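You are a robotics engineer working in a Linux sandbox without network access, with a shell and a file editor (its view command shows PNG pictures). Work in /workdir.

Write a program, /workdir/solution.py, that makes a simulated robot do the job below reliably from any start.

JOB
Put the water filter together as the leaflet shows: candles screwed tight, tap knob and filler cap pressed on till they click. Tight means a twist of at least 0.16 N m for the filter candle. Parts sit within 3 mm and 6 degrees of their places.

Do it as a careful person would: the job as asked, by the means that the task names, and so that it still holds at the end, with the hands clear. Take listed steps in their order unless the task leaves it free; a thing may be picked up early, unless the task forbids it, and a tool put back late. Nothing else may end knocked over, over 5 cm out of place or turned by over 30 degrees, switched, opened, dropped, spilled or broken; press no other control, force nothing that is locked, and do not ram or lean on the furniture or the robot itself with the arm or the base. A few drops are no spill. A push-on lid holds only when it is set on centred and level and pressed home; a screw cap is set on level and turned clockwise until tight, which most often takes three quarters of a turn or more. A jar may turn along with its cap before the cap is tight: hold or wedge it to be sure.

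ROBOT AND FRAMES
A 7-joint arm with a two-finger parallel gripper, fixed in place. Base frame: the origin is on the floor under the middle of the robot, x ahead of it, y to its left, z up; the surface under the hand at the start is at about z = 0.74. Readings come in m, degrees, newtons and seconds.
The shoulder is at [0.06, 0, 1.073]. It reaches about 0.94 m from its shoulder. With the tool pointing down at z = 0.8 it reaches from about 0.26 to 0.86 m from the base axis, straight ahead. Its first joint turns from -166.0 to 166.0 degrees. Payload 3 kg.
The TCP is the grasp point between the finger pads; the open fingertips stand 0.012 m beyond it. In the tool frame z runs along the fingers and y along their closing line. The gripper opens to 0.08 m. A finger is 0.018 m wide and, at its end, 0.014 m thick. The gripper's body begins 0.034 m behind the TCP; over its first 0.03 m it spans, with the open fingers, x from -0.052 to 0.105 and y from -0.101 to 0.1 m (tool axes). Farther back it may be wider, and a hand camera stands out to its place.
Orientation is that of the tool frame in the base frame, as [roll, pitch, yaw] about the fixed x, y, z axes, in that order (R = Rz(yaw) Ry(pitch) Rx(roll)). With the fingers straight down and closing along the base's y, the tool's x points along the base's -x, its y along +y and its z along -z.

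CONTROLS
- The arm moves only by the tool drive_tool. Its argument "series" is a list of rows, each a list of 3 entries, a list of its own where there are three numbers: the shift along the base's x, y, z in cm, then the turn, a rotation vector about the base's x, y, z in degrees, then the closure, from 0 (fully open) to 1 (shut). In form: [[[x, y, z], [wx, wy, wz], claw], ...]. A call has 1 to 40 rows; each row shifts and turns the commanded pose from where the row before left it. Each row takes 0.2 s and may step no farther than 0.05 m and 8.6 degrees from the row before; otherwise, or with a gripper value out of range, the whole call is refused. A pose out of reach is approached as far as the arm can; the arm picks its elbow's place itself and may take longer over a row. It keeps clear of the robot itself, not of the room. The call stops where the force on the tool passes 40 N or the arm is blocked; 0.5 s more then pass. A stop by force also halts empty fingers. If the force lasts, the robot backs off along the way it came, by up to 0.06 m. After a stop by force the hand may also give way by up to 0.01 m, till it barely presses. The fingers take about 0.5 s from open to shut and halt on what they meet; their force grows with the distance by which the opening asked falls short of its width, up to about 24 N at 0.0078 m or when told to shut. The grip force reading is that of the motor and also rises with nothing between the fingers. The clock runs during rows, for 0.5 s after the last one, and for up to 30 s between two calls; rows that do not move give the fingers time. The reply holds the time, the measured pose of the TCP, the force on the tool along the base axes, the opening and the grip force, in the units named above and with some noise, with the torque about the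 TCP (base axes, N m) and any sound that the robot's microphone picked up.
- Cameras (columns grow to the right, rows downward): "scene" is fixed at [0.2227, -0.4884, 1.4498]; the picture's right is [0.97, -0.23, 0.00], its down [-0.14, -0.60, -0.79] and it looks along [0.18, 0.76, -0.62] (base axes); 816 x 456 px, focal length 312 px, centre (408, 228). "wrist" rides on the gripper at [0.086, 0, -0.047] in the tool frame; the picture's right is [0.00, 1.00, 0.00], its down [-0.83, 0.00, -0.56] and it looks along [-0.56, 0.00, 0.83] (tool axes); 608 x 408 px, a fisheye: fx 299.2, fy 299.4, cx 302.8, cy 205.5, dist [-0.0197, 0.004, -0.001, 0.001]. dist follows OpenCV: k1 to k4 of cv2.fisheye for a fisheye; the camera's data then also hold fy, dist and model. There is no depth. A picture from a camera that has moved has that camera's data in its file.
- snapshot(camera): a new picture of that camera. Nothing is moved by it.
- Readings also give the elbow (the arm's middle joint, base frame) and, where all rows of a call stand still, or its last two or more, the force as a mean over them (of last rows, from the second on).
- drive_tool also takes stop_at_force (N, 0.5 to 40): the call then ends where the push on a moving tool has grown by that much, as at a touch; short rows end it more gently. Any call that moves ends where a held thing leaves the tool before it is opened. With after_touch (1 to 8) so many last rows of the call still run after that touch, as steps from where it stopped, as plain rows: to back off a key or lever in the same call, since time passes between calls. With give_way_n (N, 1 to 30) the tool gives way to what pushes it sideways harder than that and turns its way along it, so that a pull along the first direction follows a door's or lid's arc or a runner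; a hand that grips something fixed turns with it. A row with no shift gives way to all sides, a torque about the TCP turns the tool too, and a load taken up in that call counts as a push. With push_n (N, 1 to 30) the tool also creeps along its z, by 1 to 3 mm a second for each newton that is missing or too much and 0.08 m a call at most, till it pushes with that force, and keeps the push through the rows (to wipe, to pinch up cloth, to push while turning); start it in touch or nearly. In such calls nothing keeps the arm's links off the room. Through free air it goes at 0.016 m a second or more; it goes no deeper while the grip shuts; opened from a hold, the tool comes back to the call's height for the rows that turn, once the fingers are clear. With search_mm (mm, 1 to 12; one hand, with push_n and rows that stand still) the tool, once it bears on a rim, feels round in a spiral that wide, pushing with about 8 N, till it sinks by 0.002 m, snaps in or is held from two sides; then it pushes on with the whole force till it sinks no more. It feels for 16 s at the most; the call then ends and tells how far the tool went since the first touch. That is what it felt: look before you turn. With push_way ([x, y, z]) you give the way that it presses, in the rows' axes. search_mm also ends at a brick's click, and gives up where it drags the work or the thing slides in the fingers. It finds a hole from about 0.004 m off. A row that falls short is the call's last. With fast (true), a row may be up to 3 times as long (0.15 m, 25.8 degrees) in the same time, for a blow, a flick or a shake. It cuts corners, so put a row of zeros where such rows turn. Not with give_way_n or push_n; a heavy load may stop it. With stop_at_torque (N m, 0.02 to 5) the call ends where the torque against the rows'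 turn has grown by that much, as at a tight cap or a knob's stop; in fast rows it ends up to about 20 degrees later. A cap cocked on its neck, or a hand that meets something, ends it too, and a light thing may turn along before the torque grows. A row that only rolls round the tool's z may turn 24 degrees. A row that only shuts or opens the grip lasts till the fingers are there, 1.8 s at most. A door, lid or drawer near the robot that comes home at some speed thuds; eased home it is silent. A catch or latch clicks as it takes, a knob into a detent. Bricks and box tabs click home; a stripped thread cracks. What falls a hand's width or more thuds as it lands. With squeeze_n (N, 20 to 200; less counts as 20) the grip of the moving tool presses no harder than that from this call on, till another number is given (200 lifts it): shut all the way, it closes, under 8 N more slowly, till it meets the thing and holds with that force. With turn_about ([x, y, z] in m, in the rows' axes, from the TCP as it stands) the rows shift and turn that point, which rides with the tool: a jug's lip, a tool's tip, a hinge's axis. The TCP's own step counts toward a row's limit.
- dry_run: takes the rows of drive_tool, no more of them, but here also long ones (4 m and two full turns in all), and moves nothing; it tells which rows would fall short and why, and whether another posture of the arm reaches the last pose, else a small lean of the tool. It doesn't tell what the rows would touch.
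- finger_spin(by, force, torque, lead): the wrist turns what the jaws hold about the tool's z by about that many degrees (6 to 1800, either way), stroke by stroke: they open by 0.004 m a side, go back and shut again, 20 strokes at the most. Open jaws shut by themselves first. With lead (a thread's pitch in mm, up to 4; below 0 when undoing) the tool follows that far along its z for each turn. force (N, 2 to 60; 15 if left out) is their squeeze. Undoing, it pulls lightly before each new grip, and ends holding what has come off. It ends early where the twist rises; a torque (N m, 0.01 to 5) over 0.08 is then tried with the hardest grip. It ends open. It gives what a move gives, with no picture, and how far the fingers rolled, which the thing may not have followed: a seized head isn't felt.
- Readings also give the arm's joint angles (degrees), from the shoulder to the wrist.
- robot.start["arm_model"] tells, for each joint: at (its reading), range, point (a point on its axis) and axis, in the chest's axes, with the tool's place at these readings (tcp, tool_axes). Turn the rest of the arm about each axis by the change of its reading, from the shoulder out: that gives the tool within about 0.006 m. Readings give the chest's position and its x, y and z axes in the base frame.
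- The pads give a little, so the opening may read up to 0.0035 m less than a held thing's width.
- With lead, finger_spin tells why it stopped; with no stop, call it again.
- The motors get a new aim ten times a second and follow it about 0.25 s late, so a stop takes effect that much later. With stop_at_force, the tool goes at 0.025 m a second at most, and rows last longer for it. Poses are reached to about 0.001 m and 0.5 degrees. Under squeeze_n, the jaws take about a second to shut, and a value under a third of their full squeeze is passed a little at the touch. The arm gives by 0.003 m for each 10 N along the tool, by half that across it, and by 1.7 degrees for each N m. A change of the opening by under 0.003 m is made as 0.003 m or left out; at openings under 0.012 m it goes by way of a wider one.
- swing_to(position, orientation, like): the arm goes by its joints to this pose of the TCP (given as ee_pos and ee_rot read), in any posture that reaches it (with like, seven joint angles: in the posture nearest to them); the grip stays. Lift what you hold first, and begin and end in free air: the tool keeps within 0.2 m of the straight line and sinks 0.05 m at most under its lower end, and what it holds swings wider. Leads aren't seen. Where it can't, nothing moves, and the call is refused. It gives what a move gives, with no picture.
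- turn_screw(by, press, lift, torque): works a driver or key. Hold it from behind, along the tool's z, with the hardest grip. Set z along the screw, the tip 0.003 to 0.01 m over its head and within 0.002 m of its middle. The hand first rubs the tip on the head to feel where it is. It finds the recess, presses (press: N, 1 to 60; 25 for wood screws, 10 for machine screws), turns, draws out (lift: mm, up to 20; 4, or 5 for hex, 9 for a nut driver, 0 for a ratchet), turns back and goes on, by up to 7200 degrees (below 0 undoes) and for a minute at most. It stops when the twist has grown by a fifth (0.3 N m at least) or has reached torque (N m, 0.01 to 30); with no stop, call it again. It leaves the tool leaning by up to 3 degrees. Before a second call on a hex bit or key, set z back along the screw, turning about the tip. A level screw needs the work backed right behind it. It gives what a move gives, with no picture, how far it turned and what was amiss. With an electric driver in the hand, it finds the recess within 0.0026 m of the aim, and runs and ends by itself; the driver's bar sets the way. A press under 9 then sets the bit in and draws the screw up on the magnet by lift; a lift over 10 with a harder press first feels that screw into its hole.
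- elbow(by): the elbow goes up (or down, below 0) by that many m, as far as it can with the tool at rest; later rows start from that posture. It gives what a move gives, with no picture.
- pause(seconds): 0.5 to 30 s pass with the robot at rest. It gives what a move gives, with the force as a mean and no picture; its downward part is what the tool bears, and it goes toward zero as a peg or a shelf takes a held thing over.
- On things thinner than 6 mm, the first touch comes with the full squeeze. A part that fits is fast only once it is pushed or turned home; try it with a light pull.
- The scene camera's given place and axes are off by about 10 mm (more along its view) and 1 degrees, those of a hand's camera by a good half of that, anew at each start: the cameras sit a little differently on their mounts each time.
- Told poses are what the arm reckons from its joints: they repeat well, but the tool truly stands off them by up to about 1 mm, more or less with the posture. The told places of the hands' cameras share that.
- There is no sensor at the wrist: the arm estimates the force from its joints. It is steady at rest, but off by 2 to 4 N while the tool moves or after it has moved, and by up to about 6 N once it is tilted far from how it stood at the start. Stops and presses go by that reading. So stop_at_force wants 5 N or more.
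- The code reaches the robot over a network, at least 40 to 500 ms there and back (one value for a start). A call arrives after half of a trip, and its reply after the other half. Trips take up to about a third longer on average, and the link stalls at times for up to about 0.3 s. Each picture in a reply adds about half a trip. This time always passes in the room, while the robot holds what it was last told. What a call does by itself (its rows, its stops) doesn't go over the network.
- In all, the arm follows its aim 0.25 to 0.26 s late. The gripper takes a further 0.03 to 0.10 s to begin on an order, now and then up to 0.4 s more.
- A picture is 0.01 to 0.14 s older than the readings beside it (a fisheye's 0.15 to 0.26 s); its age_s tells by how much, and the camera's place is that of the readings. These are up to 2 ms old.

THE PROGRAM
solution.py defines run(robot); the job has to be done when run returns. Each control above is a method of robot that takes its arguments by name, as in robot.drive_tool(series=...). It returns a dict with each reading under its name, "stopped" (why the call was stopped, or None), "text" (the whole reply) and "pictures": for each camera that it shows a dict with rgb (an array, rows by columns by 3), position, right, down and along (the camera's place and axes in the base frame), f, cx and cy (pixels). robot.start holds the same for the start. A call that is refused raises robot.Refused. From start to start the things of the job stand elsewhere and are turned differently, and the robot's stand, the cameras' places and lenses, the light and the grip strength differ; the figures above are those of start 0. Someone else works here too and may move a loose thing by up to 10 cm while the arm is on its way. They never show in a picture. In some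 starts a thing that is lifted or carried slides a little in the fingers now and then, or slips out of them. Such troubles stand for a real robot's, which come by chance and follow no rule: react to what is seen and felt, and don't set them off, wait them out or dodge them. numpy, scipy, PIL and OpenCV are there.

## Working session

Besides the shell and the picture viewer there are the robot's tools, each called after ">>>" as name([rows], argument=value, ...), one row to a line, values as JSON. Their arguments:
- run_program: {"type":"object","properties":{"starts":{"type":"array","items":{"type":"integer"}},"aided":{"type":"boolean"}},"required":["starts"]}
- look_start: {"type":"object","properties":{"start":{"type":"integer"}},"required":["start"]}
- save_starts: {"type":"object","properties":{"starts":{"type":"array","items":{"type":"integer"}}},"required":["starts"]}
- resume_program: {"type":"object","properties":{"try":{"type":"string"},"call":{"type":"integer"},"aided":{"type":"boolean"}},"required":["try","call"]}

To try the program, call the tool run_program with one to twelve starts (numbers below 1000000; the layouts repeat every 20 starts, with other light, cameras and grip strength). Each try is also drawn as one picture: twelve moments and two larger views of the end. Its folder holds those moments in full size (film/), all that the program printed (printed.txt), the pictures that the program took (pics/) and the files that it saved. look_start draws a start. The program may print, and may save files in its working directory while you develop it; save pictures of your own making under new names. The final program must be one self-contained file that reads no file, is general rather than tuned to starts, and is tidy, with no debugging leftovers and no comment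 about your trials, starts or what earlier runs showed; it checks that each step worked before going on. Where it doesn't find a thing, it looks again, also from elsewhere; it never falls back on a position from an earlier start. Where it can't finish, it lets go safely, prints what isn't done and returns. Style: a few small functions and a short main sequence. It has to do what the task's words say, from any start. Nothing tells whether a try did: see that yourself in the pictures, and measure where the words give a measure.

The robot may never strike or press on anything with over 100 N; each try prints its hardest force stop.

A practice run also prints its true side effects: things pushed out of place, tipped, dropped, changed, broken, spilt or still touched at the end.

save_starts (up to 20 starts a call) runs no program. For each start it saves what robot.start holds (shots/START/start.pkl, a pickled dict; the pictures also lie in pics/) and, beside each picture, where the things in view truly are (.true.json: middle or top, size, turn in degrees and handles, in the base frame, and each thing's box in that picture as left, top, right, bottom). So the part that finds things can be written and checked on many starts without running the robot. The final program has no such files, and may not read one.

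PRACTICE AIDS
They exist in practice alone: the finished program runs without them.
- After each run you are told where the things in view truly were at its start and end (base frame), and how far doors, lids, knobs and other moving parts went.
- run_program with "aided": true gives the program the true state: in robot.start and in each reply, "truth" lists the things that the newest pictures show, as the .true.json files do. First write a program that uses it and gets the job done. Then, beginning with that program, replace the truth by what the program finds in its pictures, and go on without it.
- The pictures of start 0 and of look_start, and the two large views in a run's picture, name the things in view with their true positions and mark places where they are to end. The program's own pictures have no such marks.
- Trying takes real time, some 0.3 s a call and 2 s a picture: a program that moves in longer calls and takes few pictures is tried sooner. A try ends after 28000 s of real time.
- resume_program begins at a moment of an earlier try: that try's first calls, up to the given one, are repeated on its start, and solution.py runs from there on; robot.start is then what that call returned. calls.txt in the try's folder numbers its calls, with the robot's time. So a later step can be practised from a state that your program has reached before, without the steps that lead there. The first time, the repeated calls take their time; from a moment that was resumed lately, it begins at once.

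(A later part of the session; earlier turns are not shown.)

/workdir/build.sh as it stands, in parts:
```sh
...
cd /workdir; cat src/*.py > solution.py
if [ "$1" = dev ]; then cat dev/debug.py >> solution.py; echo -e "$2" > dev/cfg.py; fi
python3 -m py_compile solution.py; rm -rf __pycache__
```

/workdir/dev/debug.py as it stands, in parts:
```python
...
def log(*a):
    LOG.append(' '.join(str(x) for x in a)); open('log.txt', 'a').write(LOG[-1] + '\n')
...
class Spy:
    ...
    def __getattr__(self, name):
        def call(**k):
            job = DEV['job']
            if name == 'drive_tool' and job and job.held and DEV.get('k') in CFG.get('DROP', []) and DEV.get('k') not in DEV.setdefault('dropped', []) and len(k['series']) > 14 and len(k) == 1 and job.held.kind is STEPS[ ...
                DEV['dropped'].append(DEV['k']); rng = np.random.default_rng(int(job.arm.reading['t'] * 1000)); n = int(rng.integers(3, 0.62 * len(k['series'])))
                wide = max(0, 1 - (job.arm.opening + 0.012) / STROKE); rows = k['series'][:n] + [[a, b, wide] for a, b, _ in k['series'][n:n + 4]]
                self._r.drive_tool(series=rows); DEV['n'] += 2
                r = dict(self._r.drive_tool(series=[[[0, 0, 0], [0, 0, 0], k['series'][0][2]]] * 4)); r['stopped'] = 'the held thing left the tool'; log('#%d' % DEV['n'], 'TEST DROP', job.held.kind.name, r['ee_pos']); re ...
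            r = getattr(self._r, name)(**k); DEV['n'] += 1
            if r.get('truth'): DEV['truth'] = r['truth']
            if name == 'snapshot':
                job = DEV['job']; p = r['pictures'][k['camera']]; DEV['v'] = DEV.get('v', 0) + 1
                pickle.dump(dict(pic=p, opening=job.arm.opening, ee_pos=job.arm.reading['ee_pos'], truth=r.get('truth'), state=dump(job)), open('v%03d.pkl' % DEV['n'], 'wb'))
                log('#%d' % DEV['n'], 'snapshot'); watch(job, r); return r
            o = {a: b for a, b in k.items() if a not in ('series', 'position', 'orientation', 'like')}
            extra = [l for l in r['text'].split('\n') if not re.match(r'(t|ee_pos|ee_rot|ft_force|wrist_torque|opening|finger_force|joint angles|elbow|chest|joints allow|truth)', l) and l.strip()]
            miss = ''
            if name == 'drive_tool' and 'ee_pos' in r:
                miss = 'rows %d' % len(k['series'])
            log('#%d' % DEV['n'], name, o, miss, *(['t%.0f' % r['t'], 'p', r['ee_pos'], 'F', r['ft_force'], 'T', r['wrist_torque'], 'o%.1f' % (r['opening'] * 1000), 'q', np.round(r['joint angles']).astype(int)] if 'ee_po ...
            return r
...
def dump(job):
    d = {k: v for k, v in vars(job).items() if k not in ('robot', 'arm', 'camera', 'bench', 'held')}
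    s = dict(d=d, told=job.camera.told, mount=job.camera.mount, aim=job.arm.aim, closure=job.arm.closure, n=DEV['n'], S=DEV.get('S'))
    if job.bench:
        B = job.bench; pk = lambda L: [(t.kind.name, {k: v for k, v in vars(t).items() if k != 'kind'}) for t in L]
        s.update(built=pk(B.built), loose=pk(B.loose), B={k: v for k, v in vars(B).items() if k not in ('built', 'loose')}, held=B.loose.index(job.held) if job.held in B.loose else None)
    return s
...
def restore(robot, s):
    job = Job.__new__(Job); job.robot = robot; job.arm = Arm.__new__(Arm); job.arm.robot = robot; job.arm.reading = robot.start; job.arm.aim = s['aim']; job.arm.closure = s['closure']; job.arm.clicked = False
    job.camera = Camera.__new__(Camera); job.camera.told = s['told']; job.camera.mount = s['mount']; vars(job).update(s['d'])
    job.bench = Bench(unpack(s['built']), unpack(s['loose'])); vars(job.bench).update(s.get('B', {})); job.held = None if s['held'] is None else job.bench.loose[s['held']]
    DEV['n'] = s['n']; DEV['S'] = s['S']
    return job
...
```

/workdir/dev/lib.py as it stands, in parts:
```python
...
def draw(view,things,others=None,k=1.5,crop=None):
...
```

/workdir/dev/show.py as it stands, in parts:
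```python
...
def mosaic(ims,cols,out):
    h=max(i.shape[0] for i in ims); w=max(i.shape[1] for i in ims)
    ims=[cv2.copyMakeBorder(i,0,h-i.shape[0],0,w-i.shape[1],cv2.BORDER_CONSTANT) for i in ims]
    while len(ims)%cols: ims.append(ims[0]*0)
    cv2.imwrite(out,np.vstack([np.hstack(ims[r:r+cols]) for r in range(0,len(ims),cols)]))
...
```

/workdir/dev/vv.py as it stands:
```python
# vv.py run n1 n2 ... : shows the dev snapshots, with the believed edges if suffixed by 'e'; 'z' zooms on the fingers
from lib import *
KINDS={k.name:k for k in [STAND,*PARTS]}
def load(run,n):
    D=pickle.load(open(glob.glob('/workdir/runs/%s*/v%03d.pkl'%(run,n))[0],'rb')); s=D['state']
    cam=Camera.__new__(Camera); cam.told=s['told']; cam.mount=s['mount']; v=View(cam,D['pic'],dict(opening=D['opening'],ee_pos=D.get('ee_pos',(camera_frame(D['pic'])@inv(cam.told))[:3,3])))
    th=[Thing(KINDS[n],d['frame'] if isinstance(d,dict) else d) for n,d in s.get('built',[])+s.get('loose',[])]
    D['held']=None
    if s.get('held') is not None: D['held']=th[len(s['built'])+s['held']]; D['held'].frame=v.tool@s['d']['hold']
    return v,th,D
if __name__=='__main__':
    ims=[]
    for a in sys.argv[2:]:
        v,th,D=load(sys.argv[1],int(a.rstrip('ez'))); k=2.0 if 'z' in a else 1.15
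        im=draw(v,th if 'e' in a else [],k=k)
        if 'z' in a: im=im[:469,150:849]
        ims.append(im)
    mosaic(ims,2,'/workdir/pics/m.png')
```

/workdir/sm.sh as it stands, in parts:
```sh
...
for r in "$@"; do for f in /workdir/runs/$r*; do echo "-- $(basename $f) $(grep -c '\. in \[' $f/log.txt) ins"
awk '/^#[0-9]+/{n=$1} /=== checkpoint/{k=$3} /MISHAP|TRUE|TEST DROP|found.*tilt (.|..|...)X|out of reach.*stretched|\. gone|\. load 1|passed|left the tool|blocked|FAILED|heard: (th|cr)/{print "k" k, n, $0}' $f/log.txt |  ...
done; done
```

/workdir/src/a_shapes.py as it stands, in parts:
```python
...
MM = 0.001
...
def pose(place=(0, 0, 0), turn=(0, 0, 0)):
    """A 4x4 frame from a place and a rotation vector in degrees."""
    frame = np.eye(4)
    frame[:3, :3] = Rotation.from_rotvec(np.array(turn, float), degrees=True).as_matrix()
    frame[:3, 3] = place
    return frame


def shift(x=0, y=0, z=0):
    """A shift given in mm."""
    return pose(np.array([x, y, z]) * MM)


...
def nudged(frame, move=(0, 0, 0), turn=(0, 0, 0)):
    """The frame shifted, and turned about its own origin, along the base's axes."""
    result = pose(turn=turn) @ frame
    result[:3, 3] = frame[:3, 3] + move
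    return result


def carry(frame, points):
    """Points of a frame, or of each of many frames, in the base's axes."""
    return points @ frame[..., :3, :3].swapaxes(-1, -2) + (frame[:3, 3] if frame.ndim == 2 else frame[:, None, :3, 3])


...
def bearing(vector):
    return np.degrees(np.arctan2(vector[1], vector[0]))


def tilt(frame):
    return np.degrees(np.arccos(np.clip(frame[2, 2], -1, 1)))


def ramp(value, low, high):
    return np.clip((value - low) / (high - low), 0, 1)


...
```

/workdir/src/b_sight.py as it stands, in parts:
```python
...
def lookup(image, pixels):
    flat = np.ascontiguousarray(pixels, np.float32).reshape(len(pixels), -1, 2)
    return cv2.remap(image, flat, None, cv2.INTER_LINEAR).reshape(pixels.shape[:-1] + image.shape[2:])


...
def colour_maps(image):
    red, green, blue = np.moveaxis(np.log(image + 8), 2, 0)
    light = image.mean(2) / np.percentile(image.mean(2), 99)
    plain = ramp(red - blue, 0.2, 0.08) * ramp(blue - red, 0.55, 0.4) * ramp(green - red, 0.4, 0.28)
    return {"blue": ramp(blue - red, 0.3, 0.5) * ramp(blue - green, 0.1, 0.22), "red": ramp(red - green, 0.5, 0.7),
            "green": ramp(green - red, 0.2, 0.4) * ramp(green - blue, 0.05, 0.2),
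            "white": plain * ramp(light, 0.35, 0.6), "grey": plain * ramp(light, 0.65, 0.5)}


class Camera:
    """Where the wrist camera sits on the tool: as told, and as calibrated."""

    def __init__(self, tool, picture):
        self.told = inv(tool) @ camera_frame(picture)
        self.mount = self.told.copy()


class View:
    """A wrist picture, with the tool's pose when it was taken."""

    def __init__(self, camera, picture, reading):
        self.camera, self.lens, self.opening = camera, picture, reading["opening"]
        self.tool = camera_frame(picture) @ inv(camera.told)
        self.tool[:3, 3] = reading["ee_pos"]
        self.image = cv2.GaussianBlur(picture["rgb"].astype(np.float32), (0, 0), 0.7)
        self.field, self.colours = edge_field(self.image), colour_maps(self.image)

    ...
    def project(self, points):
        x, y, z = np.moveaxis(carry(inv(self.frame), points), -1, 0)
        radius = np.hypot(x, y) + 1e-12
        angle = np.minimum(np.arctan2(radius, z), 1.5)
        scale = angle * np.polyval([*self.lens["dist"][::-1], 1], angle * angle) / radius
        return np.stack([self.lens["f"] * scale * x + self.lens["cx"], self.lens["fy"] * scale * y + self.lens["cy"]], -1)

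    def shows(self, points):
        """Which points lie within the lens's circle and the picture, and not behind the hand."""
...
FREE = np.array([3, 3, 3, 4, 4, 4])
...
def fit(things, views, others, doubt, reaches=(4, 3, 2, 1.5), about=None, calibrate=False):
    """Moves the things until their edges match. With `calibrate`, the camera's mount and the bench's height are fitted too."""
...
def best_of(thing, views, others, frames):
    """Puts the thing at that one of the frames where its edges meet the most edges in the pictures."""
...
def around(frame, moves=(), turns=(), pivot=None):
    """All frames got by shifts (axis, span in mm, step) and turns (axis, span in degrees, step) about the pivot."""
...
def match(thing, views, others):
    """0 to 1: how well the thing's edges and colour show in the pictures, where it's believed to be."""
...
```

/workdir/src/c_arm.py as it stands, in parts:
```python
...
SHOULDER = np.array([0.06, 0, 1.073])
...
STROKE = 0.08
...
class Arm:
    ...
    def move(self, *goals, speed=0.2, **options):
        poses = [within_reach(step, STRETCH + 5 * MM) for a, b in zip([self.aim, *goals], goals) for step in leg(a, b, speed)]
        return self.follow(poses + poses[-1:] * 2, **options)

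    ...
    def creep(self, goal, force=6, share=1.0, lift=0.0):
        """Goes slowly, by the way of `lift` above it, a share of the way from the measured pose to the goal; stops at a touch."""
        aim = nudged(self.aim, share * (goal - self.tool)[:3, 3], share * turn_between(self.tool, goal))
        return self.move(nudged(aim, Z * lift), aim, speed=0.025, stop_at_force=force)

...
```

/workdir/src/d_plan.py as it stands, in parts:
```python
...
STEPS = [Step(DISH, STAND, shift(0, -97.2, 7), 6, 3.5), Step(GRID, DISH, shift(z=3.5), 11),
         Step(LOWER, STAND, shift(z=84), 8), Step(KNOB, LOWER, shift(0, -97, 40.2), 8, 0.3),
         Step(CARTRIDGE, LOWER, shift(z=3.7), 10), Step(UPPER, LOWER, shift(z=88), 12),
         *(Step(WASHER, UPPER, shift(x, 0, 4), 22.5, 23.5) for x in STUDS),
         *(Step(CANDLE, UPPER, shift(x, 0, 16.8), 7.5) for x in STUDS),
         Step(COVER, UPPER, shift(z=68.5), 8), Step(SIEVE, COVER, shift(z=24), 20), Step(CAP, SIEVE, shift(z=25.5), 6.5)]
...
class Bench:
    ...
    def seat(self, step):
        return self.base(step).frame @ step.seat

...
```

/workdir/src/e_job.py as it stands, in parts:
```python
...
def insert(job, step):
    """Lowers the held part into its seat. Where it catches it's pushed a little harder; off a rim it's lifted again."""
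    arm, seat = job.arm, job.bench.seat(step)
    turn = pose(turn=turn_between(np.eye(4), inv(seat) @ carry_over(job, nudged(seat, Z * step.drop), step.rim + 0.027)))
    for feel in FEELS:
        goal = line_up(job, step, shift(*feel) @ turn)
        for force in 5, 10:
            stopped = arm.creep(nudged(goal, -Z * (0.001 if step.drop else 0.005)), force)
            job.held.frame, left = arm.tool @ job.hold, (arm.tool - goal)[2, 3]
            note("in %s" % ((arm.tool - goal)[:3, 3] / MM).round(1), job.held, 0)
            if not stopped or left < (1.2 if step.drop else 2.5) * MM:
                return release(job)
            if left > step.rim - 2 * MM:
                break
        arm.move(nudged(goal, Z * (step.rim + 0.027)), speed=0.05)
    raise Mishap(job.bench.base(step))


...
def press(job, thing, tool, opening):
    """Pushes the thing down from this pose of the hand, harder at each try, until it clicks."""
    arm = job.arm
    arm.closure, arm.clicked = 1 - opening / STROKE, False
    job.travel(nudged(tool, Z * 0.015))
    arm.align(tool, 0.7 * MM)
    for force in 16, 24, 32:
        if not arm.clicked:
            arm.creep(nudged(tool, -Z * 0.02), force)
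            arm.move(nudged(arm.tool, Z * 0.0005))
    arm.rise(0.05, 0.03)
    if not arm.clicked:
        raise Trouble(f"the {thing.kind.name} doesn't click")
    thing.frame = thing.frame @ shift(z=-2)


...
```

```bash
cd /workdir/dev; cat > t_wb.py <<'E'
from vv import *
np.set_printoptions(suppress=True,linewidth=200,precision=2)
rows=[]
for d in sorted(glob.glob('/workdir/runs/0[23][0-9]_*')):
    if not os.path.exists(d+'/state0.pkl') and '030_start59' not in d: continue
    run=d.split('/')[-1]
    if run[:3] not in ('024','026','029','030'): continue
    ns=sorted(int(f[-7:-4]) for f in glob.glob(d+'/v0[012]*.pkl'))[:9]; out=[]
    for n in ns[1:]:
        v,th,D=load(run,n); L=np.log(v.image+8); c=np.dstack([L[...,0]-L[...,1],L[...,2]-L[...,1]]); g=v.image.mean(2)
        top=(g>np.percentile(g,97))&(v.image.max(2)<250)
        fing=np.array([(10.5,s*(v.opening/MM/2+w),z) for s in(-1,1) for w in (10,12,14,16) for z in (-14,-17,-20,-23)])*MM
        f=lookup(c.astype('f4'),v.project(carry(v.tool,fing)))
        st=[t for t in D['truth'] if t['name'] in('filter stand',)]
        w=np.full(2,np.nan)
        if st:
            P=np.array(st[0]['centre']); T=pose([*P[:2],0.8235],Z*st[0]['yaw'])@shift(y=39); p=carry(T,np.array([(x,y,0) for x in range(-80,81,10) for y in range(-30,31,10)])*MM)
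            if v.shows(p).all(): w=np.median(lookup(c.astype('f4'),v.project(p)),0)
        out.append([*w,*(np.median(c[top],0) if top.any() else (np.nan,)*2),*np.median(f,0)])
    o=np.array(out); rows.append(np.r_[np.nanmedian(o,0),np.nanstd(o,0)]); print(run[4:],rows[-1])
R=np.array(rows); print('std white',np.nanstd(R[:,:2],0),'-top',np.nanmean(R[:,:2]-R[:,2:4],0),np.nanstd(R[:,:2]-R[:,2:4],0),'-finger',np.nanmean(R[:,:2]-R[:,4:6],0),np.nanstd(R[:,:2]-R[:,4:6],0))
E
python3 t_wb.py 2>/dev/null | awk 'NR%2==0 || /std|59/'; python3 - <<'E'
import pickle,glob,numpy as np
print([ (int(f.split('/')[-2]),int(np.degrees(np.arctan2(p[1],p[0]-.06)))) for f in sorted(glob.glob('/workdir/shots/2??/start.pkl')) for p in [pickle.load(open(f,'rb'))['ee_pos']]])
E
```

```text
start29 [-0.02 -0.01 -0.02 -0.01 -0.07  0.03  0.    0.    0.    0.    0.01  0.  ]
start31 [-0.07  0.02 -0.07  0.02 -0.11  0.06  0.    0.    0.    0.    0.01  0.  ]
start33 [-0.02  0.01 -0.02  0.01 -0.07  0.05  0.    0.    0.    0.    0.    0.  ]
start35 [-0.04 -0.02 -0.04 -0.02 -0.07  0.02  0.    0.    0.    0.    0.09  0.07]
start37 [-0.09  0.03 -0.09  0.02 -0.13  0.07  0.    0.    0.    0.    0.01  0.01]
start39 [-0.02 -0.   -0.02 -0.01 -0.07  0.04  0.    0.    0.    0.    0.01  0.  ]
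start41 [-0.02 -0.02 -0.01 -0.02 -0.07  0.02  0.    0.    0.01  0.01  0.01  0.01]
start43 [-0.07 -0.   -0.07 -0.   -0.11  0.04  0.    0.    0.    0.    0.02  0.01]
start45 [-0.05 -0.   -0.05 -0.   -0.1   0.04  0.    0.    0.    0.    0.01  0.01]
start47 [-0.04  0.02 -0.04  0.01 -0.09  0.06  0.    0.    0.    0.    0.01  0.  ]
start49 [-0.05  0.03 -0.05  0.03 -0.1   0.07  0.    0.    0.01  0.01  0.01  0.  ]
start51 [-0.04  0.01 -0.04  0.   -0.09  0.04  0.    0.    0.    0.    0.01  0.01]
start53 [-0.07  0.03 -0.07  0.03 -0.12  0.07  0.    0.    0.    0.    0.01  0.01]
start55 [-0.06  0.01 -0.05  0.   -0.1   0.04  0.    0.    0.    0.    0.01  0.  ]
start57 [-0.07  0.03 -0.07  0.03 -0.12  0.07  0.    0.    0.    0.    0.01  0.01]
start59 [  nan   nan  0.13 -0.09  0.09 -0.04   nan   nan  0.02  0.02  0.01  0.01]
start61 [-0.05  0.02 -0.05  0.01 -0.1   0.06  0.    0.    0.01  0.01  0.01  0.  ]
start63 [-0.09  0.03 -0.09  0.02 -0.13  0.06  0.    0.    0.    0.    0.01  0.01]
start65 [-0.03 -0.02 -0.03 -0.03 -0.07  0.01  0.    0.    0.    0.    0.01  0.  ]
start67 [-0.06  0.   -0.06 -0.   -0.1   0.04  0.    0.    0.    0.    0.01  0.01]
start69 [-0.05  0.   -0.05  0.   -0.1   0.04  0.    0.    0.    0.    0.01  0.  ]
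std white [0.02 0.02] -top [-0.  0.] [0. 0.] -finger [ 0.05 -0.04] [0. 0.]
[(200, 1), (201, 72), (202, 19), (203, 51), (204, 44), (205, 48), (206, 62), (207, 89), (208, 31), (209, 45), (210, 85), (211, 2), (212, 0), (213, 66), (214, 82), (215, 51), (216, 75), (217, 12), (218, 32), (219, -5)]
```

>>> save_starts(starts=[220,221,222,223,224,225,226,227,228,229,230,231,232,233,234,235,236,237,238,239])

```text
shots/220: start.pkl, pics/000_scene.true.json, pics/000_wrist.true.json
shots/221: start.pkl, pics/000_scene.true.json, pics/000_wrist.true.json
shots/222: start.pkl, pics/000_scene.true.json, pics/000_wrist.true.json
shots/223: start.pkl, pics/000_scene.true.json, pics/000_wrist.true.json
shots/224: start.pkl, pics/000_scene.true.json, pics/000_wrist.true.json
shots/225: start.pkl, pics/000_scene.true.json, pics/000_wrist.true.json
shots/226: start.pkl, pics/000_scene.true.json, pics/000_wrist.true.json
shots/227: start.pkl, pics/000_scene.true.json, pics/000_wrist.true.json
shots/228: start.pkl, pics/000_scene.true.json, pics/000_wrist.true.json
shots/229: start.pkl, pics/000_scene.true.json, pics/000_wrist.true.json
shots/230: start.pkl, pics/000_scene.true.json, pics/000_wrist.true.json
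shots/231: start.pkl, pics/000_scene.true.json, pics/000_wrist.true.json
shots/232: start.pkl, pics/000_scene.true.json, pics/000_wrist.true.json
shots/233: start.pkl, pics/000_scene.true.json, pics/000_wrist.true.json
shots/234: start.pkl, pics/000_scene.true.json, pics/000_wrist.true.json
shots/235: start.pkl, pics/000_scene.true.json, pics/000_wrist.true.json
shots/236: start.pkl, pics/000_scene.true.json, pics/000_wrist.true.json
shots/237: start.pkl, pics/000_scene.true.json, pics/000_wrist.true.json
shots/238: start.pkl, pics/000_scene.true.json, pics/000_wrist.true.json
shots/239: start.pkl, pics/000_scene.true.json, pics/000_wrist.true.json
```

>>> save_starts(starts=[240,241,242,243,244,245,246,247,248,249,250,251,252,253,254,255,256,257,258,259])

```text
shots/240: start.pkl, pics/000_scene.true.json, pics/000_wrist.true.json
shots/241: start.pkl, pics/000_scene.true.json, pics/000_wrist.true.json
shots/242: start.pkl, pics/000_scene.true.json, pics/000_wrist.true.json
shots/243: start.pkl, pics/000_scene.true.json, pics/000_wrist.true.json
shots/244: start.pkl, pics/000_scene.true.json, pics/000_wrist.true.json
shots/245: start.pkl, pics/000_scene.true.json, pics/000_wrist.true.json
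shots/246: start.pkl, pics/000_scene.true.json, pics/000_wrist.true.json
shots/247: start.pkl, pics/000_scene.true.json, pics/000_wrist.true.json
shots/248: start.pkl, pics/000_scene.true.json, pics/000_wrist.true.json
shots/249: start.pkl, pics/000_scene.true.json, pics/000_wrist.true.json
shots/250: start.pkl, pics/000_scene.true.json, pics/000_wrist.true.json
shots/251: start.pkl, pics/000_scene.true.json, pics/000_wrist.true.json
shots/252: start.pkl, pics/000_scene.true.json, pics/000_wrist.true.json
shots/253: start.pkl, pics/000_scene.true.json, pics/000_wrist.true.json
shots/254: start.pkl, pics/000_scene.true.json, pics/000_wrist.true.json
shots/255: start.pkl, pics/000_scene.true.json, pics/000_wrist.true.json
shots/256: start.pkl, pics/000_scene.true.json, pics/000_wrist.true.json
shots/257: start.pkl, pics/000_scene.true.json, pics/000_wrist.true.json
shots/258: start.pkl, pics/000_scene.true.json, pics/000_wrist.true.json
shots/259: start.pkl, pics/000_scene.true.json, pics/000_wrist.true.json
```

>>> save_starts(starts=[260,261,262,263,264,265,266,267,268,269,270,271,272,273,274,275,276,277,278,279])

```text
shots/260: start.pkl, pics/000_scene.true.json, pics/000_wrist.true.json
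shots/261: start.pkl, pics/000_scene.true.json, pics/000_wrist.true.json
shots/262: start.pkl, pics/000_scene.true.json, pics/000_wrist.true.json
shots/263: start.pkl, pics/000_scene.true.json, pics/000_wrist.true.json
shots/264: start.pkl, pics/000_scene.true.json, pics/000_wrist.true.json
shots/265: start.pkl, pics/000_scene.true.json, pics/000_wrist.true.json
shots/266: start.pkl, pics/000_scene.true.json, pics/000_wrist.true.json
shots/267: start.pkl, pics/000_scene.true.json, pics/000_wrist.true.json
shots/268: start.pkl, pics/000_scene.true.json, pics/000_wrist.true.json
shots/269: start.pkl, pics/000_scene.true.json, pics/000_wrist.true.json
shots/270: start.pkl, pics/000_scene.true.json, pics/000_wrist.true.json
shots/271: start.pkl, pics/000_scene.true.json, pics/000_wrist.true.json
shots/272: start.pkl, pics/000_scene.true.json, pics/000_wrist.true.json
shots/273: start.pkl, pics/000_scene.true.json, pics/000_wrist.true.json
shots/274: start.pkl, pics/000_scene.true.json, pics/000_wrist.true.json
shots/275: start.pkl, pics/000_scene.true.json, pics/000_wrist.true.json
shots/276: start.pkl, pics/000_scene.true.json, pics/000_wrist.true.json
shots/277: start.pkl, pics/000_scene.true.json, pics/000_wrist.true.json
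shots/278: start.pkl, pics/000_scene.true.json, pics/000_wrist.true.json
shots/279: start.pkl, pics/000_scene.true.json, pics/000_wrist.true.json
```

>>> save_starts(starts=[280,281,282,283,284,285,286,287,288,289,290,291,292,293,294,295,296,297,298,299])

```text
shots/280: start.pkl, pics/000_scene.true.json, pics/000_wrist.true.json
shots/281: start.pkl, pics/000_scene.true.json, pics/000_wrist.true.json
shots/282: start.pkl, pics/000_scene.true.json, pics/000_wrist.true.json
shots/283: start.pkl, pics/000_scene.true.json, pics/000_wrist.true.json
shots/284: start.pkl, pics/000_scene.true.json, pics/000_wrist.true.json
shots/285: start.pkl, pics/000_scene.true.json, pics/000_wrist.true.json
shots/286: start.pkl, pics/000_scene.true.json, pics/000_wrist.true.json
shots/287: start.pkl, pics/000_scene.true.json, pics/000_wrist.true.json
shots/288: start.pkl, pics/000_scene.true.json, pics/000_wrist.true.json
shots/289: start.pkl, pics/000_scene.true.json, pics/000_wrist.true.json
shots/290: start.pkl, pics/000_scene.true.json, pics/000_wrist.true.json
shots/291: start.pkl, pics/000_scene.true.json, pics/000_wrist.true.json
shots/292: start.pkl, pics/000_scene.true.json, pics/000_wrist.true.json
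shots/293: start.pkl, pics/000_scene.true.json, pics/000_wrist.true.json
shots/294: start.pkl, pics/000_scene.true.json, pics/000_wrist.true.json
shots/295: start.pkl, pics/000_scene.true.json, pics/000_wrist.true.json
shots/296: start.pkl, pics/000_scene.true.json, pics/000_wrist.true.json
shots/297: start.pkl, pics/000_scene.true.json, pics/000_wrist.true.json
shots/298: start.pkl, pics/000_scene.true.json, pics/000_wrist.true.json
shots/299: start.pkl, pics/000_scene.true.json, pics/000_wrist.true.json
```

```bash
cd /workdir/dev; cat > t_wb2.py <<'E'
from vv import *
np.set_printoptions(suppress=True,linewidth=200,precision=2)
rows=[]; ims={}
for f in sorted(glob.glob('/workdir/shots/*/start.pkl')):
    s=pickle.load(open(f,'rb')); p=s['pictures']['wrist']; n=int(f.split('/')[-2])
    T=pose(s['ee_pos']); T[:3,:3]=Rotation.from_euler('xyz',s['ee_rot'],degrees=True).as_matrix()
    v=View(Camera(T,p),p,s); L=np.log(v.image+8); c=np.dstack([L[...,0]-L[...,1],L[...,2]-L[...,1]]); g=v.image.mean(2)
    top=(g>np.percentile(g,97))
    fing=np.array([(10.5,sg*(v.opening/MM/2+w),z) for sg in(-1,1) for w in (10,12,14,16) for z in (-14,-17,-20,-23)])*MM
    px=v.project(carry(v.tool,fing)); F=np.median(lookup(c.astype('f4'),px),0)
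    raw=p['rgb'].astype('f4').mean(2); noise=np.median(np.abs(raw-cv2.medianBlur(raw,3))[100:300,150:450]); lap=np.percentile(np.abs(cv2.Laplacian(cv2.GaussianBlur(raw,(0,0),.7),-1)),99.5)/np.percentile(g,99)*100
    rows.append([n,*np.median(c[top],0),*F,np.percentile(g,99),np.median(g),np.median(lookup(g,px)),(v.image.max(2)>250).mean()*100,noise,lap,s['ee_pos'][2],norm(np.array(s['ee_pos'][:2])),bearing(np.array(s['ee_pos'])-SHOULDER)]); ims[n]=p['rgb']
R=np.array(rows); pickle.dump(R,open('/tmp/wb.pkl','wb'))
print('cols n topRG topBG finRG finBG p99 med fing sat noise sharp z r bearing')
for q in 0,5,50,95,100: print(q,np.percentile(R,q,0))
print('top-finger',np.percentile(R[:,1:3]-R[:,3:5],[0,5,50,95,100],0).T)
z=np.abs(R-np.median(R,0))/(np.percentile(R,84,0)-np.percentile(R,16,0)+1e-6)*2
for r,zz in zip(R,z):
    if zz[3:11].max()>3.5: print(r)
E
python3 t_wb2.py
```

```text
cols n topRG topBG finRG finBG p99 med fing sat noise sharp z r bearing
0 [  0.    -0.11  -0.05  -0.18   0.01 115.58  32.48  30.66   0.     0.33  11.09   1.01   0.37 -52.06]
5 [  5.95  -0.09  -0.02  -0.15   0.02 127.22  39.76  57.09   0.     0.33  11.88   1.02   0.39  -0.6 ]
50 [239.5   -0.05   0.01  -0.11   0.06 162.1   54.21  80.62   0.     0.33  16.99   1.07   0.49  44.81]
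95 [293.05  -0.01   0.05  -0.07   0.09 184.56  64.8  103.24   0.     1.    25.08   1.12   0.56  90.4 ]
100 [299.     0.02   0.05  -0.04   0.1  201.66  74.8  122.32   0.     1.    26.13   1.12   0.56  96.95]
top-finger [[ 0.03  0.04  0.06  0.08  0.09]
 [-0.07 -0.06 -0.05 -0.04 -0.02]]
[ 17.    -0.04  -0.01  -0.09   0.03 174.48  60.26  91.43   0.     1.    13.42   1.08   0.49  30.64]
[204.    -0.06   0.01  -0.11   0.05 175.27  59.35  83.72   0.     1.    15.03   1.03   0.49  44.49]
[207.    -0.04   0.    -0.1    0.05 139.39  46.86  61.55   0.     1.    24.69   1.09   0.52  89.88]
[241.    -0.05   0.02  -0.1    0.07 175.58  59.86  86.59   0.     1.    19.48   1.03   0.49  35.77]
[259.    -0.04  -0.01  -0.09   0.03 201.66  74.8   99.55   0.     1.    16.96   1.1    0.5   26.75]
[267.    -0.05   0.03  -0.11   0.05 180.85  39.81  30.66   0.     0.33  16.54   1.04   0.4   69.7 ]
[268.    -0.08   0.03  -0.15   0.08 173.82  60.99  83.41   0.     1.    26.03   1.12   0.54  61.55]
[276.    -0.05  -0.02  -0.11   0.03 161.89  44.72  81.31   0.     1.    15.22   1.06   0.41  20.18]
[283.    -0.06  -0.    -0.12   0.04 173.64  61.69  85.35   0.     1.    17.62   1.12   0.54  66.67]
[297.    -0.07   0.02  -0.13   0.07 153.71  40.53  80.37   0.     1.    12.65   1.09   0.37  22.11]
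```

>>> save_starts(starts=[59])

```text
shots/59: start.pkl, pics/000_scene.true.json, pics/000_wrist.true.json
```

```bash
cd /workdir/dev; python3 t_wb2.py | grep "^\[ 59"; ls ../runs/030_start59/pics | head -4; python3 - <<'E'
import cv2,glob,numpy as np
fs=['/workdir/shots/59/pics/000_wrist.png','/workdir/shots/219/pics/000_wrist.png']+sorted(glob.glob('/workdir/runs/030_start59/pics/*wrist.png'))[:2]
ims=[cv2.imread(f)[::-1,::-1] for f in fs]; print(fs)
cv2.imwrite('/workdir/pics/m.png',np.vstack([np.hstack(ims[:2]),np.hstack(ims[2:4])]))
E
```

```text
[ 59.     0.14  -0.1    0.09  -0.04 144.68  29.69 104.81   0.     1.    20.24   1.07   0.39  -6.34]
000_scene.json
000_scene.png
000_wrist.json
000_wrist.png
['/workdir/shots/59/pics/000_wrist.png', '/workdir/shots/219/pics/000_wrist.png', '/workdir/runs/030_start59/pics/000_wrist.png', '/workdir/runs/030_start59/pics/002_wrist.png']
```

View /workdir/pics/m.png

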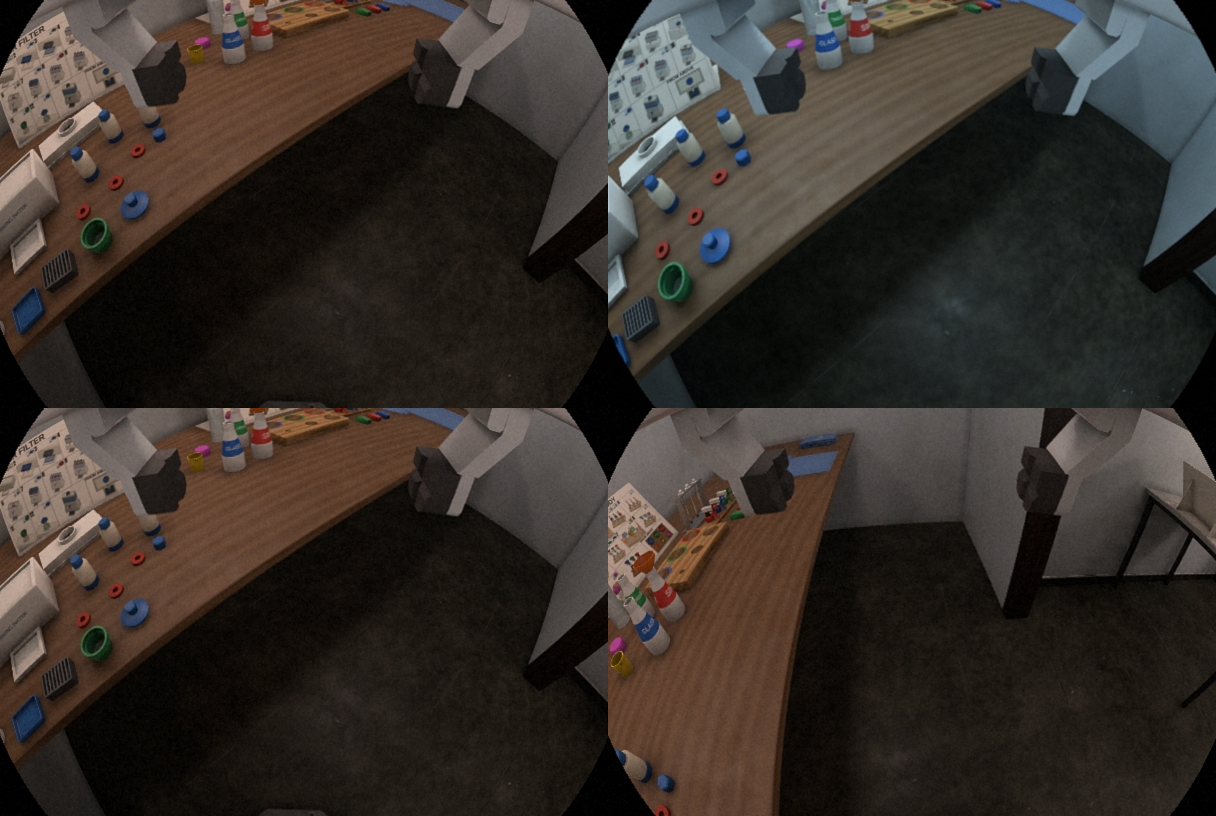

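```bash
cd /workdir; python3 - <<'E'
p='src/b_sight.py'; s=open(p).read()
s=s.replace('''    plain = ramp(red - blue, 0.2, 0.08) * ramp(blue - red, 0.55, 0.4) * ramp(green - red, 0.4, 0.28)
    return {"blue": ramp(blue - red, 0.3, 0.5) * ramp(blue - green, 0.1, 0.22), "red": ramp(red - green, 0.5, 0.7),
            "green": ramp(green - red, 0.2, 0.4) * ramp(green - blue, 0.05, 0.2),''','''    plain = ramp(red - blue, 0.26, 0.14) * ramp(blue - red, 0.5, 0.35) * ramp(green - red, 0.35, 0.23)
    return {"blue": ramp(blue - red, 0.25, 0.45) * ramp(blue - green, 0.09, 0.21), "red": ramp(red - green, 0.55, 0.75),
            "green": ramp(green - red, 0.15, 0.35) * ramp(green - blue, 0.06, 0.2),''')
s=s.replace('''    """Where the wrist camera sits on the tool: as told, and as calibrated."""
''','''    """Where the wrist camera sits on the tool, as told and as calibrated, and the gains that undo its colour cast."""
''')
s=s.replace('''        self.mount = self.told.copy()
''','''        self.mount = self.told.copy()
        light = picture["rgb"].mean(2)
        white = np.median(picture["rgb"][light >= np.percentile(light, 97)], 0)
        self.gains = white.mean() / white
''')
s=s.replace('''cv2.GaussianBlur(picture["rgb"].astype(np.float32), (0, 0), 0.7)''','''cv2.GaussianBlur(np.float32(picture["rgb"] * camera.gains), (0, 0), 0.7)''')
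open(p,'w').write(s)
p='src/e_job.py'; s=open(p).read()
s=s.replace('''    """Pushes the thing down from this pose of the hand, harder at each try, until it clicks."""
    arm = job.arm
    arm.closure, arm.clicked = 1 - opening / STROKE, False
''','''    """Pushes the thing down from this pose of the hand, harder at each try, until it has clicked."""
    arm = job.arm
    arm.closure = 1 - opening / STROKE
''')
s=s.replace('''        if not arm.clicked:
            arm.creep(nudged(tool, -Z * 0.02), force)
            arm.move(nudged(arm.tool, Z * 0.0005))
''','''        arm.creep(nudged(tool, -Z * 0.02), force)
        arm.move(nudged(arm.tool, Z * 0.0005))
        if arm.clicked:
            break
''')
s=s.replace('''    arm, seat = job.arm, job.bench.seat(step)
    turn =''','''    arm, seat = job.arm, job.bench.seat(step)
    arm.clicked = False
    turn =''')
open(p,'w').write(s)
p='dev/debug.py'; s=open(p).read()
s=s.replace("told=job.camera.told, mount","gains=job.camera.gains, told=job.camera.told, mount").replace("job.camera.told = s['told'];","job.camera.told = s['told']; job.camera.gains = s.get('gains', np.array([1.04, 0.99, 0.98]));")
open(p,'w').write(s)
p='dev/vv.py'; s=open(p).read()
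s=s.replace("cam.told=s['told'];","cam.told=s['told']; cam.gains=s.get('gains',np.array([1.04,0.99,0.98]));")
open(p,'w').write(s)
E
for r in 63 64; do echo "-- $r"; awk '/checkpoint 6/{p=1} p' runs/030_start$r/log.txt | grep -v "snapshot\|confirm\|joint\|^  File\|^    [a-z~]" | sed -E "s/ T \[[^]]*\]//; s/drive_tool//; s/ q \[[^]]*\]//; s/ +/ /g; s/\[ /[/g; s/ \]/]/g; s/ rows [0-9]+//; s/'stop_at_force'/saf/; s/ yaw [-0-9.]+//" | cut -c1-170 | tail -22; done
```

```text
-- 63
#225 {} t508 p [0.4533, 0.3198, 0.8112] F [0.3, -0.7, 0.9] o55.6 
 . load 0 0.1 px 0.00 sieve m0.83 S [134.3 -222.3 37.9] up [-0.3 -0.1] H [0.6 0. 34.6] err [-0.7 -0.8 -0.9] tilt 0
#227 {saf: 5} t512 p [0.4506, 0.3166, 0.7739] F [0.4, -0.9, 2.2] o55.6 stopped in row 11: FORCE
#228 {} t513 p [0.4507, 0.3166, 0.7739] F [0.4, -0.9, 1.3] o61.6 
#229 {} t516 p [0.4509, 0.3165, 0.8233] F [-1.0, 0.7, -2.4] o61.6 
#231 {} t524 p [0.7807, 0.4179, 0.8595] F [0.1, -0.9, -0.3] o75.6 
#233 {saf: 6} t530 p [0.7808, 0.4194, 0.7861] F [-0.9, -0.6, 1.5] o75.6 
#235 {} t533 p [0.7808, 0.4194, 0.7861] F [-0.3, 0.0, 1.4] o55.6 
#236 {} t535 p [0.7806, 0.4193, 0.8161] F [-0.3, 1.3, -1.1] o55.6 
 . load 0 1.6 px 0.00 cover m0.70 S [294.3 81.5 30.2] up [0.1 0.5] H [11.5 0.1 45.8] err [-0.4 -1.3 -1.] tilt 0
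#238 {} t543 p [0.3552, 0.4311, 0.8266] F [-1.1, 1.4, -0.2] o55.6 
 . load 0 0.2 px 0.00 cover m0.70 S [-14.9 -210.9 40.8] up [0.1 -0.] H [11.5 0.1 45.8] err [-1. -1.1 -0.5] tilt 1
#240 {saf: 5} t547 p [0.3545, 0.4311, 0.7862] F [-1.5, -0.1, -1.8] o55.6 stopped in row 11: FORCE
#241 {} t548 p [0.3543, 0.431, 0.7862] F [0.2, -0.9, 0.4] o61.6 
#242 {} t551 p [0.3545, 0.4311, 0.8362] F [0.8, 0.0, 0.4] o61.6 
FAILED Traceback (most recent call last):
 ~~~~~~~~^^^^^^^^^^^^^^^
 ~~~~~~~~~~~~~~~~~~~^^^^^^
<run_path>.Trouble: the hand has no room to take the sealing washer

#244 {} t557 p [0.3547, 0.431, 0.8858] F [-0.5, 0.2, -0.6] o61.6 
#245 {} t562 p [0.3402, 0.4443, 1.0693] F [0.7, 0.1, 0.2] o79.6 
-- 64
#228 {} t469 p [0.2383, 0.5275, 0.8517] F [1.1, 0.2, -0.5] o22.6 
 . load 0 0.1 px 0.00 candle m0.68 S [-164.8 -226.9 39.8] up [0.1 -0.1] H [-0.3 1. 73.] err [-0.8 -0. -0.4] tilt 1
#230 {saf: 5} t472 p [0.2395, 0.528, 0.8125] F [1.3, -1.2, 2.1] o22.6 stopped in row 12: FORCE
#231 {} t473 p [0.2395, 0.528, 0.8125] F [1.3, -0.7, 1.5] o28.7 
#232 {} t475 p [0.2392, 0.5281, 0.8624] F [1.3, 0.4, -2.3] o28.7 
#234 {} t485 p [0.4578, 0.3129, 0.8485] F [1.5, 0.3, -0.1] o75.8 
#236 {saf: 6} t490 p [0.458, 0.3131, 0.7736] F [0.4, -0.4, -1.0] o75.8 
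#238 {} t492 p [0.458, 0.3131, 0.7736] F [0.4, -0.3, -1.0] o56.0 
#239 {} t494 p [0.4582, 0.3132, 0.8037] F [0.0, 0.5, -2.9] o56.0 
 . load 0 0.5 px 0.00 sieve m0.68 S [142.3 -223.5 30.2] up [0.4 0.5] H [-0.3 0.2 34.6] err [-0.9 0.4 -1.3] tilt 0
#241 {} t497 p [0.4409, 0.327, 0.813] F [0.0, 0.7, -1.2] o56.0 
 . load 0 0.2 px 0.00 sieve m0.70 S [120.4 -225.9 39.6] up [0.5 0.3] H [-0.1 0.3 34.5] err [-1.2 0.2 -0.9] tilt 0
#243 {saf: 5} t500 p [0.4418, 0.3266, 0.7738] F [0.6, 0.3, 1.0] o56.0 stopped in row 11: FORCE
#244 {} t501 p [0.4415, 0.3269, 0.7737] F [-0.3, 2.2, 0.8] o61.9 
#245 {} t503 p [0.4411, 0.3262, 0.824] F [0.5, -0.8, -2.3] o61.9 
FAILED Traceback (most recent call last):
 ~~~~~~~~^^^^^^^^^^^^^^^
 ~~~~~~~~~~~~~~~~~~~^^^^^^
<run_path>.Trouble: the hand has no room to take the sealing washer

#247 {} t511 p [0.4414, 0.327, 0.8738] F [-0.9, 0.5, -2.1] o61.9 
#248 {} t516 p [0.3853, 0.352, 1.0895] F [0.1, -1.7, -1.7] o80.0 
```

```bash
cd /workdir; for r in 63 64; do echo "-- $r"; awk '/checkpoint 6/{p=1} p' runs/030_start$r/log.txt | grep "checkpoint\|\. in \|seated\|base\|TRUE\|MISHAP\|found\|load.*washer" | sed -E "s/ +/ /g; s/\[ /[/g; s/ \]/]/g; s/ yaw [-0-9.]+//; s/ H \[[^]]*\]//" | cut -c1-150 | head -24; done
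```

```text
-- 63
=== checkpoint 6 call 163 cpu 36
 . load 0 0.7 px 0.00 washer m0.74 S [248.4 -120. 30.3] up [-0.6 0.3] err [-0.7 -0.2 -1.] tilt 0
 . load 0 0.1 px 0.00 washer m0.77 S [-60.5 1.4 224.3] up [-0. 0.1] err [0.1 0.1 -1.1] tilt 1
 . base tank m0.65 S [-0.9 -1.1 172.] up [-0. -0.] err [-0.6 -0.8 -1.4] tilt 0
 . load 0 0.1 px 0.00 washer m0.78 S [-61.2 -1.3 200.8] up [-0.1 0.1] err [-0.3 -0.3 -1.6] tilt 1
 . in [0.4 0.4 -0.8] washer m0.00 S [-60.9 -0.9 198.7] up [0.1 0.] err [0.2 -0.2 -0.6] tilt 1
 . seated [1.3 -0.1 1.3] 0.2 washer m0.91 S [-59.6 -1.5 177.3] up [-0.2 0.1] err [0.6 -1.6 -0.1] tilt 0
=== checkpoint 7 call 181 cpu 37
 . load 0 2.8 px 0.00 washer m0.76 S [186.2 -131.8 30.9] up [-0.5 0.3] err [0.1 0.4 -1.5] tilt 1
 . load 0 0.1 px 0.00 washer m0.79 S [-0.2 1.1 224.] up [-0.3 -0.3] err [0.4 0.3 -1.4] tilt 1
 . base tank m0.71 S [-0.7 -0.9 172.] up [-0. -0.] err [-0.3 -0.8 -1.4] tilt 0
 . load 0 0.2 px 0.00 washer m0.76 S [-0.6 -0.9 201.] up [-0.4 0.] err [-0.3 1.1 -1.4] tilt 1
 . in [-0.1 0.3 -0.4] washer m0.00 S [-0.9 -0.6 199.1] up [0. -0.2] err [-0.3 0.5 -1.2] tilt 1
 . seated [0.9 -1.1 0.4] 0.0 washer m0.97 S [0.3 -1.9 176.4] up [-0.1 -0.] err [-0.4 -1.2 -0.9] tilt 0
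=== checkpoint 8 call 198 cpu 38
 . load 0 2.6 px 0.00 washer m0.75 S [366.2 -115.5 30.5] up [-0.3 0.1] err [-0.3 0.6 -0.8] tilt 1
 . load 0 0.3 px 0.00 washer m0.85 S [59.4 2.6 222.9] up [0.1 0.3] err [1.6 -0.8 -1.5] tilt 0
 . base tank m0.64 S [0.1 -0.1 172.] up [-0. -0.] err [0.8 -0.8 -1.4] tilt 0
 . load 0 0.1 px 0.00 washer m0.49 S [60.3 -0.2 200.6] up [-0.2 0.1] err [1.2 -1.4 -1.8] tilt 0
 . in [0. 0.7 -1.1] washer m0.00 S [59.6 0.6 198.4] up [-0. 0.1] err [1.3 -1.4 -1.9] tilt 0
 . seated [1.7 2.7 2.5] 1.0 washer m0.43 S [61.8 2.8 178.5] up [-0.5 0.9] err [4.4 -0.4 -7.9] tilt 21
 . seated [1.3 0.9 5.9] 11.5 washer m0.53 S [61.3 1. 181.9] up [-9.1 6.8] err [2.7 -0.6 -4.6] tilt 21
-- 64
=== checkpoint 6 call 164 cpu 32
 . load 0 3.7 px 0.00 washer m0.66 S [153.8 -150.5 31.6] up [0.1 -0.2] err [-0.4 0.9 -1.5] tilt 1
 . load 0 0.6 px 0.00 washer m0.74 S [-61.8 -0.2 226.4] up [-0.4 0.1] err [-0.7 1.6 -1.7] tilt 1
 . base tank m0.73 S [-1.3 -0.3 172.] up [0. -0.] err [-1. -0.2 -1.1] tilt 0
 . load 0 0.4 px 0.00 washer m0.67 S [-61.5 -1. 200.4] up [-0.5 0.4] err [-1. 0.9 -1.7] tilt 1
 . in [0. 0.1 -1.] washer m0.00 S [-61.3 -1. 198.5] up [-0.2 0.3] err [-0.9 0.7 -1.7] tilt 1
 . seated [0.8 -0.4 -0.3] 0.8 washer m0.89 S [-60.5 -1.3 175.7] up [0.8 -0.2] err [-0.5 -0.2 -1.4] tilt 0
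=== checkpoint 7 call 180 cpu 33
 . load 0 2.4 px 0.00 washer m0.68 S [248.5 -130.1 30.4] up [-0.2 0.4] err [-0.1 0.4 -0.7] tilt 0
 . load 0 0.3 px 0.00 washer m0.73 S [-1.8 1.7 226.1] up [-0.4 -0.1] err [0.1 0.6 -1.] tilt 1
 . base tank m0.83 S [-1.3 -0.4 172.] up [0. -0.] err [-1.1 -0.3 -1.1] tilt 0
 . load 0 0.3 px -0.08 washer m0.68 S [-1.2 -0.5 200.2] up [-0.3 0.3] err [-0.1 0.6 -0.9] tilt 0
 . in [-0.7 0.6 -0.5] washer m0.00 S [-2.2 -0.5 199.] up [0. 0.2] err [0.2 0.3 -1.2] tilt 0
 . seated [-0.9 -0.1 2.4] 1.3 washer m0.39 S [-2.2 -0.5 178.4] up [-0.6 -1.2] err [-0.9 0.3 -8.7] tilt 24
 . seated [-0.4 0.2 7.7] 1.5 washer m0.44 S [-1.7 -0.2 183.7] up [1. -1.2] err [-0.2 0. -3.4] tilt 24
 . load 0 0.3 px 0.00 washer m0.61 S [351.6 -169.2 29.6] up [0.3 0.2] err [0.3 -0.1 -1.5] tilt 0
 . load 0 0.3 px 0.02 washer m0.67 S [-0.5 0.5 224.2] up [-0.6 0.1] err [-0.9 0.8 -0.9] tilt 0
 . base tank m0.78 S [-1.6 -0.2 172.] up [0. -0.] err [-1.1 0. -1.1] tilt 0
 . load 1 0.8 px 0.30 washer m0.67 S [-1.9 -0.2 199.9] up [2.3 -1.2] err [-0.2 1.1 -1.2] tilt 1
 . in [0.1 -0.2 -0.5] washer m0.00 S [-1.4 -0.3 199.] up [-0.2 0.] err [-1. 0.8 -1.1] tilt 0
 . seated [-3.4 0.8 -1.4] 0.3 washer m-0.00 S [-5. 0.5 174.6] up [-0.1 -0.2] err [-2. 3. -11.5] tilt 23
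 . seated [0.3 0.4 2.6] 7.9 washer m0.56 S [-1.3 0.2 178.6] up [-5.2 -5.9] err [-0.2 0.1 -7.5] tilt 23
```

```bash
cd /workdir; for r in 63 64; do grep -B4 -A0 "seated.*tilt 2[0-9]" runs/030_start$r/log.txt | grep "snapshot" | tr '\n' ' '; done; cd dev; cat > t_ask.py <<'E'
from vv import *
np.set_printoptions(suppress=True,linewidth=200,precision=1)
ims=[]
for run,k,ns in eval(sys.argv[1]):
    L=[load(run,n) for n in ns]; views=[l[0] for l in L]; v,th,D=L[-1]; step=STEPS[k]
    seat=next(t for t in th if t.kind is step.base).frame@step.seat
    thing=min((t for t in th if t.kind is step.kind),key=lambda t:norm(t.place-seat[:3,3])); t0=time.time(); fits=[]
    for frame in around(seat, turns=[(X,24,12),(Y,24,12)]):
        thing.frame = frame = nudged(frame, Z*(seat[2,3]-carry(frame,thing.kind.cloud)[:,2].min()))
        best_of(thing, views, th, around(frame, [(axis, 6, 1.5) for axis in (X, Y, Z)]))
        fit([thing], views, th, FREE)
        fits.append((match(thing, views, th) - tilt(thing.frame) / 100, thing.frame))
    found, thing.frame = max(fits, key=lambda result: result[0]); off=inv(seat)@thing.frame
    print(run,'%.2f'%found,off[:3,3]/MM,'%.1f'%tilt(off),'%.1fs'%(time.time()-t0))
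    ims+=[cv2.resize(draw(v,[thing],th,k=3,crop=25),(350,350)) for v in views]
mosaic(ims,4,'/workdir/pics/m.png')
E
grep -n "" /dev/null
```

```text
#214 snapshot #216 snapshot #196 snapshot #198 snapshot #216 snapshot #218 snapshot 
```

```bash
cd /workdir/dev; python3 t_ask.py "[('030_start63',8,[214,216]),('030_start64',7,[196,198]),('030_start64',7,[216,218])]"
```

```text
030_start63 0.71 [ 0.6 -0.6  8.5] 17.6 0.6s
030_start64 0.63 [ 1.6  0.4 10.3] 25.3 0.6s
030_start64 0.56 [ 0.1 -0.6  4.7] 0.7 0.6s
```

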